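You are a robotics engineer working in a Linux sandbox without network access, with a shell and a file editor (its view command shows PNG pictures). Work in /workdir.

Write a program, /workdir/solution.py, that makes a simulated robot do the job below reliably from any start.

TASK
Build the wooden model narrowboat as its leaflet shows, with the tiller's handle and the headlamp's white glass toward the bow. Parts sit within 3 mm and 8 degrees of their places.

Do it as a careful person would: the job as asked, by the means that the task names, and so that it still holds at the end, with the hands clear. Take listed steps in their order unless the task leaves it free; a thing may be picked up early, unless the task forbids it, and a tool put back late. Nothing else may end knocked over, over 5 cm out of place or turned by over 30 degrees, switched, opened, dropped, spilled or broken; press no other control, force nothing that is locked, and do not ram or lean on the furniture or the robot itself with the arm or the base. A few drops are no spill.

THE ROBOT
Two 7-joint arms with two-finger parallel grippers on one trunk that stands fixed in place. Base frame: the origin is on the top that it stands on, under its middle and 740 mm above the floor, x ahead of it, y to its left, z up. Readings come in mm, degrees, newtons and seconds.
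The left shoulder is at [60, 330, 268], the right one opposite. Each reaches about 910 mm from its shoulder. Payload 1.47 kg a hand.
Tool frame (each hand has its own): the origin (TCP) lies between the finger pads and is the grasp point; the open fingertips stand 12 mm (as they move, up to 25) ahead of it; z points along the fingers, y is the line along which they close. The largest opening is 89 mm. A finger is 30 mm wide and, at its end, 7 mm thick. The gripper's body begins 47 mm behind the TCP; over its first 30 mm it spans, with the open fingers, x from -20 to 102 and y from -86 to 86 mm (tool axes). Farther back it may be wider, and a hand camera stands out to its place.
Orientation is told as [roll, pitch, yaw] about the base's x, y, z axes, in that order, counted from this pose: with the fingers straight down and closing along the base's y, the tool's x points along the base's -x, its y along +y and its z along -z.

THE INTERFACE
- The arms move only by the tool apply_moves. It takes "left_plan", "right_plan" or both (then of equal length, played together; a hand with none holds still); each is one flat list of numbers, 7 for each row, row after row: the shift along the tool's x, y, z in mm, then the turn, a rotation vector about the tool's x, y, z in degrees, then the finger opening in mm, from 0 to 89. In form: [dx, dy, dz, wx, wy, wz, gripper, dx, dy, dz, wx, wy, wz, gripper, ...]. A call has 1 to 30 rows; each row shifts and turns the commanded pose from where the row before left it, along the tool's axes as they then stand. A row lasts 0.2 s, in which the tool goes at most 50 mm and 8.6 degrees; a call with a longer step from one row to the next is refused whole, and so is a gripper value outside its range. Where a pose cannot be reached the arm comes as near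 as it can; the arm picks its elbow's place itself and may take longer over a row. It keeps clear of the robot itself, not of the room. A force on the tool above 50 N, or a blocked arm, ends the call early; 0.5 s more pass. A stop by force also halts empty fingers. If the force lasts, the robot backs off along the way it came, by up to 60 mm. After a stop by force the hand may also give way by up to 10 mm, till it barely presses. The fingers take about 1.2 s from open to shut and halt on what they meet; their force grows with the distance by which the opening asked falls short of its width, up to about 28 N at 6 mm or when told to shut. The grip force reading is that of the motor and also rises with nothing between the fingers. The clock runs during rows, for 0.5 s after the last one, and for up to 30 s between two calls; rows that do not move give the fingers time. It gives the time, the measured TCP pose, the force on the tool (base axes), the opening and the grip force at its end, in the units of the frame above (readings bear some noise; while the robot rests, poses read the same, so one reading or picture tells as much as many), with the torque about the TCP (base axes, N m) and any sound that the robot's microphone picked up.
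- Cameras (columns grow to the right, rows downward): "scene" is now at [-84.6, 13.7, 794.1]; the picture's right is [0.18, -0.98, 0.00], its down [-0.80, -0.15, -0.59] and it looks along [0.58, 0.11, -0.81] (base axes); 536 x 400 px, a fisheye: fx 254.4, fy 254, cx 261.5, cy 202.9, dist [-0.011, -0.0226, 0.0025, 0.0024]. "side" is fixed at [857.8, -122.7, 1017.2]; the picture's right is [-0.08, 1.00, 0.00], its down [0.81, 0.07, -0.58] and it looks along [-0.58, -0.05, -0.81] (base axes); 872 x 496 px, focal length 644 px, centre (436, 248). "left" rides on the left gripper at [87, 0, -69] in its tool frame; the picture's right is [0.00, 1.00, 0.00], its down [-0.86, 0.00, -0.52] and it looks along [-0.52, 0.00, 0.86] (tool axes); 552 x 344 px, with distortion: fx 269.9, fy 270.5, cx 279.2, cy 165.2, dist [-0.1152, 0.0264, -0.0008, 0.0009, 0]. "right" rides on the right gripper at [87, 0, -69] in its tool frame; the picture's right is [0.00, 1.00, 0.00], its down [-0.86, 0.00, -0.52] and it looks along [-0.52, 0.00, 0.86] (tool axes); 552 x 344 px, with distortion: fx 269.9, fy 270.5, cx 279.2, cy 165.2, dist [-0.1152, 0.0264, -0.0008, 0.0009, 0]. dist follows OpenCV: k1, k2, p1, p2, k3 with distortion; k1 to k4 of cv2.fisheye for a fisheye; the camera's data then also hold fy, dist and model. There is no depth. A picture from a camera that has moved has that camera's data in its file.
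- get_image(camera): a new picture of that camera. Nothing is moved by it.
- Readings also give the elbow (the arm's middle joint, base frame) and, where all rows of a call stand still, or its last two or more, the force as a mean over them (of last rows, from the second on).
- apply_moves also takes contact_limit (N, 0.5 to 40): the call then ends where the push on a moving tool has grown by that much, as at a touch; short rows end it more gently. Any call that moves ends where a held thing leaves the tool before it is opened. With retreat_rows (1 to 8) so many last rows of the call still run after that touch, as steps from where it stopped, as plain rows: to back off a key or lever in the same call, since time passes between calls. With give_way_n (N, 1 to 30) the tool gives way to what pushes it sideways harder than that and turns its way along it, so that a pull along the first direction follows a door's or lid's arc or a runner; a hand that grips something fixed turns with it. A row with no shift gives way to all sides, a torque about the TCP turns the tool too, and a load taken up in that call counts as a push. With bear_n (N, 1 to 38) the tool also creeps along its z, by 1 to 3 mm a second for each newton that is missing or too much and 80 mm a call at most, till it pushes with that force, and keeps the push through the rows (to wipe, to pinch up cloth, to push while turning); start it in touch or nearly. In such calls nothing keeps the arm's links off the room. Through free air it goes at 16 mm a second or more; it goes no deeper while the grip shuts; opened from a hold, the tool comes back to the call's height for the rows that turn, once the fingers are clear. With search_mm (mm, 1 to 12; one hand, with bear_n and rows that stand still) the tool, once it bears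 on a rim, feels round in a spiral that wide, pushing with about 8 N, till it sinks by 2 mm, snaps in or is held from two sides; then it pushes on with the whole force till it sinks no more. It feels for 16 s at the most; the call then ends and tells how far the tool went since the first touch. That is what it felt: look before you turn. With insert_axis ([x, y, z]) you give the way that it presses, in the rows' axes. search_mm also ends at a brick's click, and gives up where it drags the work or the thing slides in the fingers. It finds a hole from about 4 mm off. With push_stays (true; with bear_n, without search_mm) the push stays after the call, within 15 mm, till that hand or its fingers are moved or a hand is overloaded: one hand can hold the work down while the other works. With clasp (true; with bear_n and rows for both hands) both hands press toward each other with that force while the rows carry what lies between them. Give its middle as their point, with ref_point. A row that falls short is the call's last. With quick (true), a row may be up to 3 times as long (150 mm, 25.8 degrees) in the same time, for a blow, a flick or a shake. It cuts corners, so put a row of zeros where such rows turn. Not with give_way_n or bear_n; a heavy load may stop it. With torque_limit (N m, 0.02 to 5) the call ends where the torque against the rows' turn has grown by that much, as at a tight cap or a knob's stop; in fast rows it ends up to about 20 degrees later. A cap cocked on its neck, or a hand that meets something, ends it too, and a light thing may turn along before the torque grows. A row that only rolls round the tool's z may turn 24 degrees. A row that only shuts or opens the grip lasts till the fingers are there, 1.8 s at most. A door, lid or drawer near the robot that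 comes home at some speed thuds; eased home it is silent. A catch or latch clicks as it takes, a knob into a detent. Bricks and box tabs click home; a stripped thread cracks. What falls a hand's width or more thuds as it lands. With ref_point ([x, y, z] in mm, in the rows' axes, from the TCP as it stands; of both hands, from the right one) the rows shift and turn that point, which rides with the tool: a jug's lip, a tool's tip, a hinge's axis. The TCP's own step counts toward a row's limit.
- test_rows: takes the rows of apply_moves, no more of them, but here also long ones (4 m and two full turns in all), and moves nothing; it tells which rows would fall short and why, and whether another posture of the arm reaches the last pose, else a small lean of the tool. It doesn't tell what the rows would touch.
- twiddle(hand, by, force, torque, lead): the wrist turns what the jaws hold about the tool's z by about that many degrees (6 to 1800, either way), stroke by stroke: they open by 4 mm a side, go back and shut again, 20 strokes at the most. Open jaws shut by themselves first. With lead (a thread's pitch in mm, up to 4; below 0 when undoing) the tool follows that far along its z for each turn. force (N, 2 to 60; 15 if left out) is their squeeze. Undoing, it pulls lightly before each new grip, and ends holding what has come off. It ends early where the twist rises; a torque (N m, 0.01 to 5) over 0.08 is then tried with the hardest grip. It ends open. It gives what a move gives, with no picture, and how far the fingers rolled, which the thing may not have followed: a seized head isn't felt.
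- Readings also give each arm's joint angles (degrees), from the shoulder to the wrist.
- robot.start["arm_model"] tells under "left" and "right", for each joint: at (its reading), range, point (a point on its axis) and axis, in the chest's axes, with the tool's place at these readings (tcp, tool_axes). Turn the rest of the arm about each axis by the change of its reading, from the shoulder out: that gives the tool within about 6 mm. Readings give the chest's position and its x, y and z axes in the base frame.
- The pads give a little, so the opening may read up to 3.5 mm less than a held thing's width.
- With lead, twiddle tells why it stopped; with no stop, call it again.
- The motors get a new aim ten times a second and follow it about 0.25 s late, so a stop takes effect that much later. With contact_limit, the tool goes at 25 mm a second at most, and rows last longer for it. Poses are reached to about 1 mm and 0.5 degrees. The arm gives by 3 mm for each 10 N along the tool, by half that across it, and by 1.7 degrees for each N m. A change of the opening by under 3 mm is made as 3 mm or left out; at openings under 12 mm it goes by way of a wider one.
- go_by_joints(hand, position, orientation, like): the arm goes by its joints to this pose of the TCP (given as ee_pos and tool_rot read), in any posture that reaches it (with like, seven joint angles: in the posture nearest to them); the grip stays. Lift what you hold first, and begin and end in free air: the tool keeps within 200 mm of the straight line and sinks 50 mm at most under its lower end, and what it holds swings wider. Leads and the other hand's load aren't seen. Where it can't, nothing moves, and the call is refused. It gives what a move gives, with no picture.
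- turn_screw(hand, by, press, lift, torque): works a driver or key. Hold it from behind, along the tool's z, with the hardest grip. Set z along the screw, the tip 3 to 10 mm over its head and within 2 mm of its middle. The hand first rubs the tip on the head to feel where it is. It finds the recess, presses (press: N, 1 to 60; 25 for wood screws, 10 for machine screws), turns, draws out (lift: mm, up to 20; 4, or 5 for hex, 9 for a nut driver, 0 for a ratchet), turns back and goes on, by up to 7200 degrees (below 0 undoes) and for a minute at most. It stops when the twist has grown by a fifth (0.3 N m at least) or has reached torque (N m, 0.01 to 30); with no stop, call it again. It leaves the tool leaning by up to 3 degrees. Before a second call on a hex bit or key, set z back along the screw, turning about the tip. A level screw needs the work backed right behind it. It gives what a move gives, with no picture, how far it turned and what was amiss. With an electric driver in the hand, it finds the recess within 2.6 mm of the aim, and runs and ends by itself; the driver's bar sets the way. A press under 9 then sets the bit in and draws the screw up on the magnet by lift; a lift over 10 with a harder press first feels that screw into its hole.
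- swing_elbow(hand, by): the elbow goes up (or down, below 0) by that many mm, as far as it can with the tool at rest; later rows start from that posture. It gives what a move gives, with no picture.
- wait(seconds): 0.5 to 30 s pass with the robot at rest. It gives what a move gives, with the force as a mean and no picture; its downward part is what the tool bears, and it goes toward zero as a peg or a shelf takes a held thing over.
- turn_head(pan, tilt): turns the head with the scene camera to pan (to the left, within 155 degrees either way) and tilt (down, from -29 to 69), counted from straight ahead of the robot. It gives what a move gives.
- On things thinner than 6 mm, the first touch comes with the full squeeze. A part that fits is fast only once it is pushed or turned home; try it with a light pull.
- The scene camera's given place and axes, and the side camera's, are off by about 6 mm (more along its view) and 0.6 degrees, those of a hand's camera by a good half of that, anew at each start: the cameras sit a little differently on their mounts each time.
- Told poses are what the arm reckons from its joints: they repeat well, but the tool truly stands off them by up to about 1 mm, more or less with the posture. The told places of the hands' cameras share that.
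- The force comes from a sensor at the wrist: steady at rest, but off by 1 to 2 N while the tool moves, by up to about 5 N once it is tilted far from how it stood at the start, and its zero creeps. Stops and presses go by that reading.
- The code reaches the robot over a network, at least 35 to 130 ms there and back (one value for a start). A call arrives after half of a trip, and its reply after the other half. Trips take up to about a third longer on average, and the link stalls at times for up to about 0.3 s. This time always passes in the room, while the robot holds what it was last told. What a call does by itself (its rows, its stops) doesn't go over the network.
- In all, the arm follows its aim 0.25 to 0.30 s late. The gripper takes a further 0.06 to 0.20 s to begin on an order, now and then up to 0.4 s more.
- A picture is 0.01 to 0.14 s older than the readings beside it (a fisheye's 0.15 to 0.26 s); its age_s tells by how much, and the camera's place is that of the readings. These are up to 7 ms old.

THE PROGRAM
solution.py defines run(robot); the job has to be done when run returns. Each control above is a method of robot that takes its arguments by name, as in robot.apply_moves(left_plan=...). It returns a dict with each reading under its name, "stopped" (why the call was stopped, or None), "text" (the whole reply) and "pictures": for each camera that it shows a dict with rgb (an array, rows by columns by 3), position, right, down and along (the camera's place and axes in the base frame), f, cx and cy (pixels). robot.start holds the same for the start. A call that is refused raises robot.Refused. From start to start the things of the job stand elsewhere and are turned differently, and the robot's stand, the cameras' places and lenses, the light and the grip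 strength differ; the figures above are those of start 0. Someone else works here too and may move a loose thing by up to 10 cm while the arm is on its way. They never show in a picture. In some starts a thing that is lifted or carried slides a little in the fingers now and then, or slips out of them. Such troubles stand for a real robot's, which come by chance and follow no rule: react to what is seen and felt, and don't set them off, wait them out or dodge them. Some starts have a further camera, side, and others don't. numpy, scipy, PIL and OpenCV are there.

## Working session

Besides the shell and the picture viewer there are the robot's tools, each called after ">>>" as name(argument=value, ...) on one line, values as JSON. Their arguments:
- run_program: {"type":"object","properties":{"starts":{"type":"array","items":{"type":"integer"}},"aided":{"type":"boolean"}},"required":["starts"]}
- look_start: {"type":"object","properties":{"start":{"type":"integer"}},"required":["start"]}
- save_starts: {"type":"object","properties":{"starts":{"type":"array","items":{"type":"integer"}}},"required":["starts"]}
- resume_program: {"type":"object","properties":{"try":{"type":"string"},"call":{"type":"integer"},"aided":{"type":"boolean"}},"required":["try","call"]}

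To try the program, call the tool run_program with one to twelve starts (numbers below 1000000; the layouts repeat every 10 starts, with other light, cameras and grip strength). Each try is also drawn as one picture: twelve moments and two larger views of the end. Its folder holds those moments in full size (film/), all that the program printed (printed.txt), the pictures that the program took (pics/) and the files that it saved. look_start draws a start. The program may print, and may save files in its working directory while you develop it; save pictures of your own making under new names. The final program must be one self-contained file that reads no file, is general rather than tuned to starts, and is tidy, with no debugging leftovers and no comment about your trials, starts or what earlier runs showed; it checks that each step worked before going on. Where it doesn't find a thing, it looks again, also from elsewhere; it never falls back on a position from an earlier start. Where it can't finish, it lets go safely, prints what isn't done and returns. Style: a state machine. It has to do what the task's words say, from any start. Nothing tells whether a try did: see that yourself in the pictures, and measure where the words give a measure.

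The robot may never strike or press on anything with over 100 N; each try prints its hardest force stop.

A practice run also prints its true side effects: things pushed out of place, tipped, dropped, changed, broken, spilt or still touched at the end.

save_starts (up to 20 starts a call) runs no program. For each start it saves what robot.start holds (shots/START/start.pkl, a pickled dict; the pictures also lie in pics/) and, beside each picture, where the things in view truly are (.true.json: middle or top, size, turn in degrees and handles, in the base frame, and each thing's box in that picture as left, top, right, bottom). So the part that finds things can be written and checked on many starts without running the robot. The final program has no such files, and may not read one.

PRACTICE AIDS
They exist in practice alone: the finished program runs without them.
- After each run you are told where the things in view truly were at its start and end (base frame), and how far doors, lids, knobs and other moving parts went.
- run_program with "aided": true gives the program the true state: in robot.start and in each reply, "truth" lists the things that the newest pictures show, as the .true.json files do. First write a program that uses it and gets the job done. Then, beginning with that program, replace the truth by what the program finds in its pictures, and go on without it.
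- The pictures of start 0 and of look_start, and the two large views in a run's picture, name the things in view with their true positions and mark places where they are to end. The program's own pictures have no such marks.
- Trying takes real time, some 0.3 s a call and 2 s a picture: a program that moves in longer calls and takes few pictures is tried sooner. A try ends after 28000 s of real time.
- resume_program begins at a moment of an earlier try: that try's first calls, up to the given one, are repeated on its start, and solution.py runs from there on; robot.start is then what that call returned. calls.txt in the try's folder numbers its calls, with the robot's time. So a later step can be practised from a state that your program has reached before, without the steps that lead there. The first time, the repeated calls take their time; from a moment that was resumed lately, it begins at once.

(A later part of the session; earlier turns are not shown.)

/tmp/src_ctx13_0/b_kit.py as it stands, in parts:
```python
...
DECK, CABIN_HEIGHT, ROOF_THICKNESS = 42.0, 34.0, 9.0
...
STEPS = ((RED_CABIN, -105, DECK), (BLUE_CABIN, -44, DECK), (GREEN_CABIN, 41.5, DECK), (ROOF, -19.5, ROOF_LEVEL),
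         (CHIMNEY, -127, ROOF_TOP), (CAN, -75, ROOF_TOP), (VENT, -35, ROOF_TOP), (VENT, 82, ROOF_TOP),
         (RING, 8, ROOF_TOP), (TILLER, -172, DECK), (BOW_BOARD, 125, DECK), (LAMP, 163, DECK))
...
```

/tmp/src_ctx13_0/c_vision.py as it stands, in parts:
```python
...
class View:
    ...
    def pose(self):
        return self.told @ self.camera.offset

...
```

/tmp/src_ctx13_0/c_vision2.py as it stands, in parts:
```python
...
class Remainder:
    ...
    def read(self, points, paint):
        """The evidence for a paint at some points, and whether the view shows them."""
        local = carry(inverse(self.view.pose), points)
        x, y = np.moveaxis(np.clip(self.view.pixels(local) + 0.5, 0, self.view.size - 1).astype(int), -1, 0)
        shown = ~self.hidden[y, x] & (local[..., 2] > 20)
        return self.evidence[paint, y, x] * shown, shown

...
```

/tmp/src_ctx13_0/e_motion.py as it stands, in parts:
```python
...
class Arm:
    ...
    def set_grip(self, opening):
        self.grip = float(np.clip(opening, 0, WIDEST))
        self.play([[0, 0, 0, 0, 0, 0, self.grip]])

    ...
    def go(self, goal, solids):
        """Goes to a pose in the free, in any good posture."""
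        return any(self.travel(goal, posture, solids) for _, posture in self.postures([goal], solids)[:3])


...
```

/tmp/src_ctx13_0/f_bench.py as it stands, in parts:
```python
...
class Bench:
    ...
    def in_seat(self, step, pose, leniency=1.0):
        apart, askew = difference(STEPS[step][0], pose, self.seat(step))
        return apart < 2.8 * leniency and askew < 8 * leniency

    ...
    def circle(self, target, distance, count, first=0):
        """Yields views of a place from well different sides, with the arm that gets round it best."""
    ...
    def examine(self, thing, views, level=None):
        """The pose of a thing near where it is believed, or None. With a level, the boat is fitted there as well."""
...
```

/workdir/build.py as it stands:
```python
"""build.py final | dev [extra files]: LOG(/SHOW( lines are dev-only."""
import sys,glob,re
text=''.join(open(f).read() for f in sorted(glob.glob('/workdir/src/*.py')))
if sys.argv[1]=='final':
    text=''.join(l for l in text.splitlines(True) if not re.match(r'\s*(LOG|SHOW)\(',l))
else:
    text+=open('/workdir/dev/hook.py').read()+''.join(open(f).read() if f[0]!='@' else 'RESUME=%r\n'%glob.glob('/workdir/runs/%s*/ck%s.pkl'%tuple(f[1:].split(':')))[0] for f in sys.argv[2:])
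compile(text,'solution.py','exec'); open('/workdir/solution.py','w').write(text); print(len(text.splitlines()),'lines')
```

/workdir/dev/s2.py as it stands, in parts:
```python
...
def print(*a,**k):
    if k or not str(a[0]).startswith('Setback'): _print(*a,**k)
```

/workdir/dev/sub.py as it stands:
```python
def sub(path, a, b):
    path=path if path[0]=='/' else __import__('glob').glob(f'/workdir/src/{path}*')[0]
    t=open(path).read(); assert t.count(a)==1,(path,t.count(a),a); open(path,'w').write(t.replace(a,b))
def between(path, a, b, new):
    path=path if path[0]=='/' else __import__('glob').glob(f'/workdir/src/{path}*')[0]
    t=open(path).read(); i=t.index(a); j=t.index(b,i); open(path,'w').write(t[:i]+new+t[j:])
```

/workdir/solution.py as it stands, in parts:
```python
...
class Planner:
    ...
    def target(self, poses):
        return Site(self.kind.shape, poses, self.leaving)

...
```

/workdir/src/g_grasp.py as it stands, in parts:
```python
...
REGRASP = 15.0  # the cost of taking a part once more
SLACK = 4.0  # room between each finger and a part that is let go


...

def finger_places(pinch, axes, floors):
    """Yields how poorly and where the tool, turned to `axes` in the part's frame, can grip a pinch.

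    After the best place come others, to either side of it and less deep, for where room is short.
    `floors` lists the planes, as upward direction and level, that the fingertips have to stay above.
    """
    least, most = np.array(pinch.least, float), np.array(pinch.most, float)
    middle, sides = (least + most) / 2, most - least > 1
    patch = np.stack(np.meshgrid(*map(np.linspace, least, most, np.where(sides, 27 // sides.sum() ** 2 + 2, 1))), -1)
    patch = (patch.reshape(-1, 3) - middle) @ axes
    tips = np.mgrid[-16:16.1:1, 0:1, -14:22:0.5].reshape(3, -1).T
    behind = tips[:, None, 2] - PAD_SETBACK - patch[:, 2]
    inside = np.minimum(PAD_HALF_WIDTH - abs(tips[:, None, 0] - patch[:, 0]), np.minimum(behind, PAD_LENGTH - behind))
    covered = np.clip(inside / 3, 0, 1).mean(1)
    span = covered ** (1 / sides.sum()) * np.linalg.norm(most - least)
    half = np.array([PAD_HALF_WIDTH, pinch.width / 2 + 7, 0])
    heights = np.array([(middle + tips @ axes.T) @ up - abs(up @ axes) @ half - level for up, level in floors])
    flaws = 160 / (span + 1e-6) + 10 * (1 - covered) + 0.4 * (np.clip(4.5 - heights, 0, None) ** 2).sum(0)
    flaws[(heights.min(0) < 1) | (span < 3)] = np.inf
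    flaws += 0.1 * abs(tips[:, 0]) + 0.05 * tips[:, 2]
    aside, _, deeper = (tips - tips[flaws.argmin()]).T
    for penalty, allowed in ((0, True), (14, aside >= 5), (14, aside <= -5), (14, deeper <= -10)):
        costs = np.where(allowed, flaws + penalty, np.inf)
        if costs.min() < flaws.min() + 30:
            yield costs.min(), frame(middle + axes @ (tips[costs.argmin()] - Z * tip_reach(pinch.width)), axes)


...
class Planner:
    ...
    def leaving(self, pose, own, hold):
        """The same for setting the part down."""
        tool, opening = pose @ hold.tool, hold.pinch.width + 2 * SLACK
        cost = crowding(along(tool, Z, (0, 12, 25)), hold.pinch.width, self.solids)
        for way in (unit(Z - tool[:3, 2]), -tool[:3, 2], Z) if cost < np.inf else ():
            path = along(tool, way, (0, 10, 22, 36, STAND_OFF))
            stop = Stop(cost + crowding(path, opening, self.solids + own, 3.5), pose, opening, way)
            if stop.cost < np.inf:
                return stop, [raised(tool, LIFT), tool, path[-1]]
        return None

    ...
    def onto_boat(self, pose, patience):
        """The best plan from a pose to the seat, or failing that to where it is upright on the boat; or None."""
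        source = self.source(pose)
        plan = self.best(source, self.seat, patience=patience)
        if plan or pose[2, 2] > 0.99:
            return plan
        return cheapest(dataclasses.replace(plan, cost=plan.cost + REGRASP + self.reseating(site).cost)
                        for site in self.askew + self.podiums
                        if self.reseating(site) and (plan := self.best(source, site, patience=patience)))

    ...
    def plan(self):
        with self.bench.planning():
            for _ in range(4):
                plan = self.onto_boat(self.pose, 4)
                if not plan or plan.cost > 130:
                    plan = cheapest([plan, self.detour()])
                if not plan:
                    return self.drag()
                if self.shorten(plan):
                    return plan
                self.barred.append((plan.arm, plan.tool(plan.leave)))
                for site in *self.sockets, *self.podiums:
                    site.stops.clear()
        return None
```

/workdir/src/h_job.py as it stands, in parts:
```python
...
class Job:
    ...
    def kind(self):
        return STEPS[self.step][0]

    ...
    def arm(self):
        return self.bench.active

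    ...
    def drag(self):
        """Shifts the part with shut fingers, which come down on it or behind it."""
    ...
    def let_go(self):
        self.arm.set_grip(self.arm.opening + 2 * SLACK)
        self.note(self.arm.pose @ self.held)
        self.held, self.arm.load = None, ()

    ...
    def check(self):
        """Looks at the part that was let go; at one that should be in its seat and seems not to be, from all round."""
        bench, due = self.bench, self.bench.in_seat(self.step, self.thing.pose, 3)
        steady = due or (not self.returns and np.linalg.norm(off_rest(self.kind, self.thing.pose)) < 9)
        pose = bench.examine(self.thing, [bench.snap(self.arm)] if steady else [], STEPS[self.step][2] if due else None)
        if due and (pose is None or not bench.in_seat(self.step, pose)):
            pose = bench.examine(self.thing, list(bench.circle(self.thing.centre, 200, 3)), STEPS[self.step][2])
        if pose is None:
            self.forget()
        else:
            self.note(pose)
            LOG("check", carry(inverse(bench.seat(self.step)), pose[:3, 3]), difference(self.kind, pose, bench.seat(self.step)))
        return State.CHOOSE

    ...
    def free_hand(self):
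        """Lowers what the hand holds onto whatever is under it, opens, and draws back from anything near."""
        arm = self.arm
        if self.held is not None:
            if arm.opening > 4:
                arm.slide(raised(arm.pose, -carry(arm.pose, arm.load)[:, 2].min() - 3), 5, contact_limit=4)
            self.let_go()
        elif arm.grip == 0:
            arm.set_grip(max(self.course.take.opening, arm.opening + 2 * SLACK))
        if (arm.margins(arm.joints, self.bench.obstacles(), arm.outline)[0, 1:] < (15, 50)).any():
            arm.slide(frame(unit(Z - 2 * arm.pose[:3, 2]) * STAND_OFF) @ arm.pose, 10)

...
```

View /workdir/v/a.png

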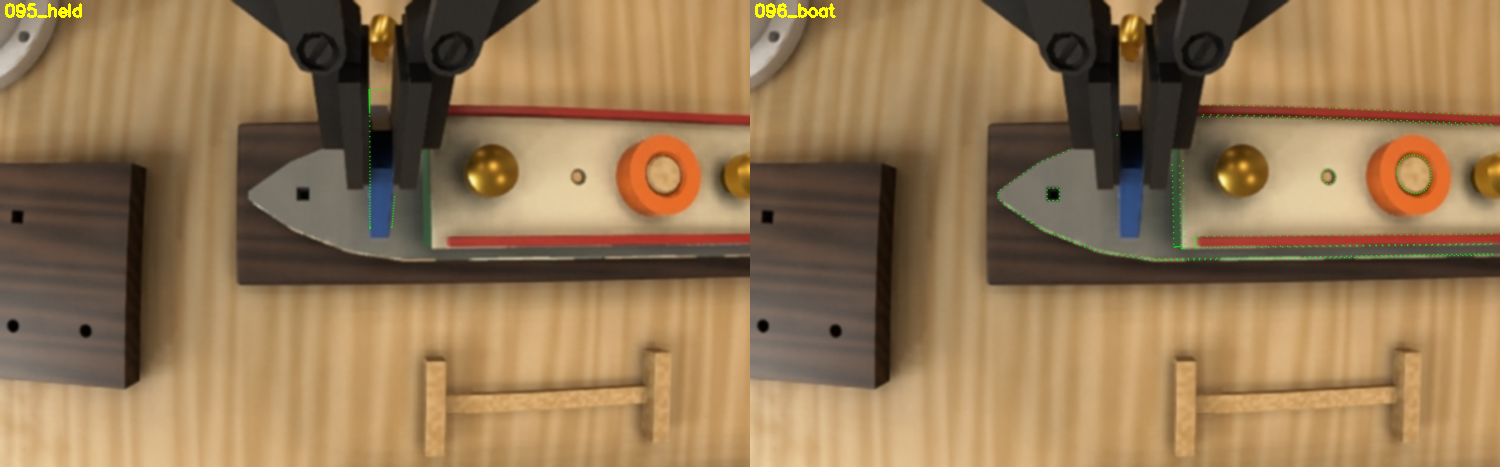

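```bash
cd /workdir && grep -n "SLACK" src/*.py | cut -c1-150 && cat > /tmp/e.py <<'EOF'
exec(open('/workdir/dev/sub.py').read())
sub('g_grasp','''SLACK = 4.0  # room between each finger and a part that is let go
''','')
sub('g_grasp','''def finger_places(pinch, axes, floors):''','''def loosened(width):
    """The opening at which a part that is so wide is let go."""
    return width + np.clip(0.6 * width, 4.8, 8)


def finger_places(pinch, axes, floors):''')
sub('g_grasp','''pose @ hold.tool, hold.pinch.width + 2 * SLACK''','''pose @ hold.tool, loosened(hold.pinch.width)''')
sub('h_job','''self.arm.set_grip(self.arm.opening + 2 * SLACK)''','''self.arm.set_grip(loosened(self.arm.opening))''')
sub('h_job','''arm.opening + 2 * SLACK))''','''loosened(arm.opening)))''')
sub('g_grasp','''        if plan or pose[2, 2] > 0.99:
''','''        if plan or (pose[2, 2] > 0.99 and pose[2, 3] > DECK - 5):
''')
sub('g_grasp','''                    return self.drag()
''','''                    plugged = self.kind.tippy and self.pose[2, 2] > 0.99
                    return None if plugged else self.drag()
''')
sub('h_job','''self.thing.pose, 3)
''','''self.thing.pose, 5)
''')
sub('h_job','''            pose = bench.examine(self.thing, list(bench.circle(self.thing.centre, 200, 3)), STEPS[self.step][2])
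''','''            pose = bench.examine(self.thing, list(bench.circle(self.thing.centre, 200, 3)), STEPS[self.step][2])
            self.boat_in_doubt = pose is not None and not bench.in_seat(self.step, pose)  # it may have gone along
''')
EOF
python /tmp/e.py; python /tmp/d.py 2>&1 | cut -c1-150 | grep -E "^Plan|^None|take r leave [lr]"
```

```text
src/g_grasp.py:8:SLACK = 4.0  # room between each finger and a part that is let go
src/g_grasp.py:183:        tool, opening = pose @ hold.tool, hold.pinch.width + 2 * SLACK
src/h_job.py:447:        self.arm.set_grip(self.arm.opening + 2 * SLACK)
src/h_job.py:499:            arm.set_grip(max(self.course.take.opening, arm.opening + 2 * SLACK))
Plan(cost=np.float64(86.38671600089688), arm=<x.Arm object at 0x7efcc9551090>, hold=Hold(flaw=np.float64(50.01595407180309), pinch=Pinch(axis=array([1
56 8 [-0.5  0.  -0.9] [-1.  0.  0.] 57.0 take r leave l r judge True
66 8 [-0.3  0.  -1. ] [ 1. -0. -0.] 57.0 take r leave l r judge True
91 8 [-0.5  0.  -0.9] [ 1. -0. -0.] 57.0 take r leave l r judge True
```

```bash
cd /workdir && python build.py final && awk 'length>120{print FILENAME":"FNR": "$0}' solution.py; python - <<'EOF'
import ast,collections,re
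src=open('/workdir/solution.py').read(); t=ast.parse(src)
names=collections.Counter(re.findall(r'[A-Za-z_]\w*',re.sub(r'""".*?"""|#[^\n]*','',src,flags=re.S)))
defs=set()
for n in ast.walk(t):
    if isinstance(n,(ast.FunctionDef,ast.ClassDef)): defs.add(n.name)
    if isinstance(n,ast.Name) and isinstance(n.ctx,ast.Store): defs.add(n.id)
    if isinstance(n,ast.Attribute) and isinstance(n.ctx,ast.Store): defs.add(n.attr)
    if isinstance(n,ast.arg): defs.add(n.arg)
    if isinstance(n,ast.alias): defs.add(n.asname or n.name)
print([d for d in sorted(defs) if names[d]<2])
# attributes stored but never loaded
st={n.attr for n in ast.walk(t) if isinstance(n,ast.Attribute) and isinstance(n.ctx,ast.Store)}|{s.target.id for c in ast.walk(t) if isinstance(c,ast.ClassDef) for s in c.body if isinstance(s,ast.AnnAssign)}
ld={n.attr for n in ast.walk(t) if isinstance(n,ast.Attribute) and isinstance(n.ctx,ast.Load)}
print('attrs',st-ld)
for f in ast.walk(t):
    if isinstance(f,ast.FunctionDef):
        s={n.id for n in ast.walk(f) if isinstance(n,ast.Name) and isinstance(n.ctx,ast.Store)}|{a.arg for a in f.args.args}
        l={n.id for n in ast.walk(f) if isinstance(n,ast.Name) and isinstance(n.ctx,ast.Load)}
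        if s-l-{'_','self'}: print(f.name,s-l)
EOF
cat src/a_geometry.py
```

```text
2739 lines
solution.py:915:     pose = min([pose] + [pose @ flip for flip in kind.flips], key=lambda pose: holes_amiss(kind.shape, pose, views, screens))
solution.py:1104:         self.zero, self.limits = np.array(model["at"]), np.clip(Chain.EASY_RANGES, *np.hsplit(np.array(model["range"]), 2))
solution.py:2043:         options = [(hold.flaw + unhandiness(start @ hold.tool) + unhandiness(end @ hold.tool, target in self.sockets), hold)
solution.py:2123:                 return places and self.best(source, self.target([place @ before for place in places]), pinches, patience)
['CAMERA_AXIS', '__post_init__', 'align', 'approach', 'check', 'choose', 'finish', 'grasp', 'insert', 'recover', 'release', 'relocate', 'review', 'search', 'set_down']
attrs {'firmness'}
find_fixture {'_', 'score'}
"""Builds the wooden model narrowboat with two arms and their hand cameras.

Lengths are in mm, angles in degrees, poses are 4x4 matrices in the base frame.
"""
import collections
import contextlib
import dataclasses
import enum
import functools
import itertools

import cv2
import numpy as np
from scipy.linalg import block_diag
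from scipy.spatial import ConvexHull
from scipy.spatial.transform import Rotation

# ---------------------------------------------------------------- geometry

X, Y, Z = np.eye(3)
FINGERS_DOWN = np.diag([-1.0, 1.0, -1.0])


def unit(v):
    v = np.asarray(v, float)
    return v / (np.linalg.norm(v, axis=-1, keepdims=True) + 1e-12)


def frame(position=(0, 0, 0), rotation=None):
    pose = np.eye(4)
    pose[:3, 3] = position
    if rotation is not None:
        pose[:3, :3] = rotation
    return pose


def turn(rotvec):
    return frame(rotation=Rotation.from_rotvec(rotvec, degrees=True).as_matrix())


def flat(x, y, yaw, z=0.0):
    return frame((x, y, z)) @ turn(Z * yaw)


def raised(pose, height):
    return pose + np.multiply.outer(height, frame(Z) - np.eye(4))


def inverse(pose):
    return frame(-pose[:3, :3].T @ pose[:3, 3], pose[:3, :3].T)


def carry(pose, points):
    return np.asarray(points, float) @ pose[:3, :3].T + pose[:3, 3]


def nudge(pose, step, pivot=(0, 0, 0)):
    """The pose shifted by step[:3] and turned by step[3:] about its point `pivot` (outer axes)."""
    centre = carry(pose, pivot)
    return frame(centre + step[:3]) @ turn(step[3:]) @ frame(-centre) @ pose


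def rotvec_of(pose):
    return Rotation.from_matrix(pose[:3, :3]).as_rotvec(degrees=True)


def angle_between(a, b):
    return np.degrees(np.arccos(np.clip((unit(a) * unit(b)).sum(-1), -1, 1)))


def swing(a, b):
    """The least turn that takes direction a to direction b."""
    axis = np.cross(unit(a), unit(b))
    if np.linalg.norm(axis) < 1e-9:
        axis = np.cross(a, X if abs(unit(a)[0]) < 0.9 else Y)
    return turn(unit(axis) * angle_between(a, b))


def gap_between(a, b, point=(0, 0, 0)):
    """How far two poses differ: distance of `point`, and angle."""
    return (np.linalg.norm(carry(a, point) - carry(b, point)),
            np.linalg.norm(rotvec_of(inverse(a) @ b)))


def yaw_of(pose):
    return np.degrees(np.arctan2(pose[1, 0], pose[0, 0]))


class Solid:
    """A convex body between two outlines that have equally many corners."""

    def __init__(self, low, high, paint):
        self.low, self.high, self.paint = np.array(low, float), np.array(high, float), paint
        low, high = self.low, self.high
        self.corners = np.vstack([low, high])
        self.centre, self.least, self.most = self.corners.mean(0), self.corners.min(0), self.corners.max(0)
        self.radius = float(np.linalg.norm(self.corners - self.centre, axis=1).max())
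        low2, high2 = np.roll(low, -1, 0), np.roll(high, -1, 0)
        caps = [np.cross(a, b).sum(0) for a, b in ((low, low2), (high, high2))]
        normals = unit(np.vstack([np.cross(high2 - low, high - low2), caps]))
        anchors = np.vstack([low, low[0], high[0]])
        self.normals = normals * np.sign(((anchors - self.centre) * normals).sum(1))[:, None]
        self.offsets = (self.normals * anchors).sum(1)

    def moved(self, pose):
        return Solid(carry(pose, self.low), carry(pose, self.high), self.paint)

    def clearance(self, points):
        """A lower bound of the points' distances from the body; below 0 inside it."""
        return (points @ self.normals.T - self.offsets).max(-1)

    def edges(self):
        """Each edge's two ends and two faces."""
        n = len(self.low)
        for i in range(n):
            yield self.low[i], self.low[(i + 1) % n], i, n
            yield self.high[i], self.high[(i + 1) % n], i, n + 1
            yield self.low[i], self.high[i], i, (i - 1) % n

    def triangles(self):
        """Each triangle of the surface and its face."""
        n, low, high = len(self.low), self.low, self.high
        for i in range(n):
            j = (i + 1) % n
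            yield (low[i], low[j], high[j]), i
            yield (low[i], high[j], high[i]), i
            yield (low[i], low[j], low.mean(0)), n
            yield (high[i], high[j], high.mean(0)), n + 1


def prism(outline, bottom, top, paint):
    return Solid([(x, y, bottom) for x, y in outline], [(x, y, top) for x, y in outline], paint)


def box(xs, ys, zs, paint):
    (a, b), (c, d) = xs, ys
    return prism([(a, c), (b, c), (b, d), (a, d)], *zs, paint)


def block(length, width, bottom, top, paint, x=0.0):
    return box((x - length / 2, x + length / 2), (-width / 2, width / 2), (bottom, top), paint)


def lathe(profile, paint, x=0.0, sides=20):
    """The solids of a turned piece; its profile lists (radius, height)."""
    a = np.arange(sides) * 2 * np.pi / sides
    rings = [np.c_[x + r * np.cos(a), r * np.sin(a), np.full(sides, z)] for r, z in profile]
    return [Solid(low, high, paint) for low, high in zip(rings, rings[1:]) if high[0, 2] > low[0, 2]]


def rod(radius, bottom, top, paint, x=0.0, sides=20):
    return lathe([(radius, bottom), (radius, top)], paint, x, sides)


def mirrored(half):
    return list(half) + [(x, -y) for x, y in reversed(half)]


def moved(solids, pose):
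    return [solid.moved(pose) for solid in solids]


def cast(solids, origin, rays):
    """Depth, paint (-1 for a miss) and normal of what each unit ray meets first."""
    depth = np.full(len(rays), np.inf)
    paint = np.full(len(rays), -1)
    normal = np.zeros((len(rays), 3))
    for solid in solids:
        to_centre = solid.centre - origin
        near = np.flatnonzero(to_centre @ to_centre - (rays @ to_centre) ** 2 < solid.radius ** 2)
        if not len(near):
            continue
        slope = rays[near] @ solid.normals.T
        reach = (solid.offsets - solid.normals @ origin) / np.where(slope == 0, 1e-12, slope)
        entries = np.where(slope < 0, reach, -np.inf)
        entry = entries.max(1)
        hit = (entry < np.where(slope >= 0, reach, np.inf).min(1)) & (entry > 0) & (entry < depth[near])
        depth[near[hit]], paint[near[hit]] = entry[hit], solid.paint
        normal[near[hit]] = solid.normals[entries[hit].argmax(1)]
    return depth, paint, normal


class Shape:
    """Solids in a thing's own frame, with points spread over their edges and their surface."""

    def __init__(self, solids, step=1.5, samples=400, spots=()):
        self.solids = solids
        self.spots = spots  # telling places on level faces: point, normal, and whether a hole is there
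        self.corners = np.vstack([solid.corners for solid in solids])
        self.corners = self.corners[ConvexHull(self.corners).vertices]
        self.centre = (self.corners.min(0) + self.corners.max(0)) / 2
        self.radius = float(np.linalg.norm(self.corners - self.centre, axis=1).max())
        self._spread_on_edges(step)
        self._spread_on_surface(samples)

    def _spread_on_edges(self, step):
        rows = []
        for solid in self.solids:
            for a, b, one, other in solid.edges():
                length = np.linalg.norm(b - a)
                if length > 0.8:
                    count = max(1, round(length / step), min(3, round(length / 1.5)))
                    rest = np.r_[(b - a) / length, solid.normals[one], solid.normals[other]]
                    rows += [np.r_[a + (b - a) * (k + 0.5) / count, rest] for k in range(count)]
        rows = np.array(rows)
        rows = rows[self.clearance(rows[:, :3]) > -0.05]
        self.edge, self.tangent, self.face_a, self.face_b = np.hsplit(rows, 4)

    def _spread_on_surface(self, samples):
        faces = [(corners, solid.normals[face], solid.paint)
                 for solid in self.solids for corners, face in solid.triangles()]
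        corners, normals, paints = (np.array(column) for column in zip(*faces))
        areas = np.linalg.norm(np.cross(corners[:, 1] - corners[:, 0], corners[:, 2] - corners[:, 0]), axis=1) / 2
        chosen = np.searchsorted(np.cumsum(areas), (np.arange(samples) + 0.5) / samples * areas.sum())
        shares = np.random.default_rng(0).dirichlet([1, 1, 1], samples)
        points = (corners[chosen] * shares[:, :, None]).sum(1)
        bare = self.clearance(points + 0.01 * normals[chosen]) > 0
        self.skin, self.skin_normal, self.skin_paint = points[bare], normals[chosen][bare], paints[chosen][bare]
        self.skin_area = areas.sum() / samples

    def clearance(self, points):
        return np.min([solid.clearance(points) for solid in self.solids], axis=0)
```

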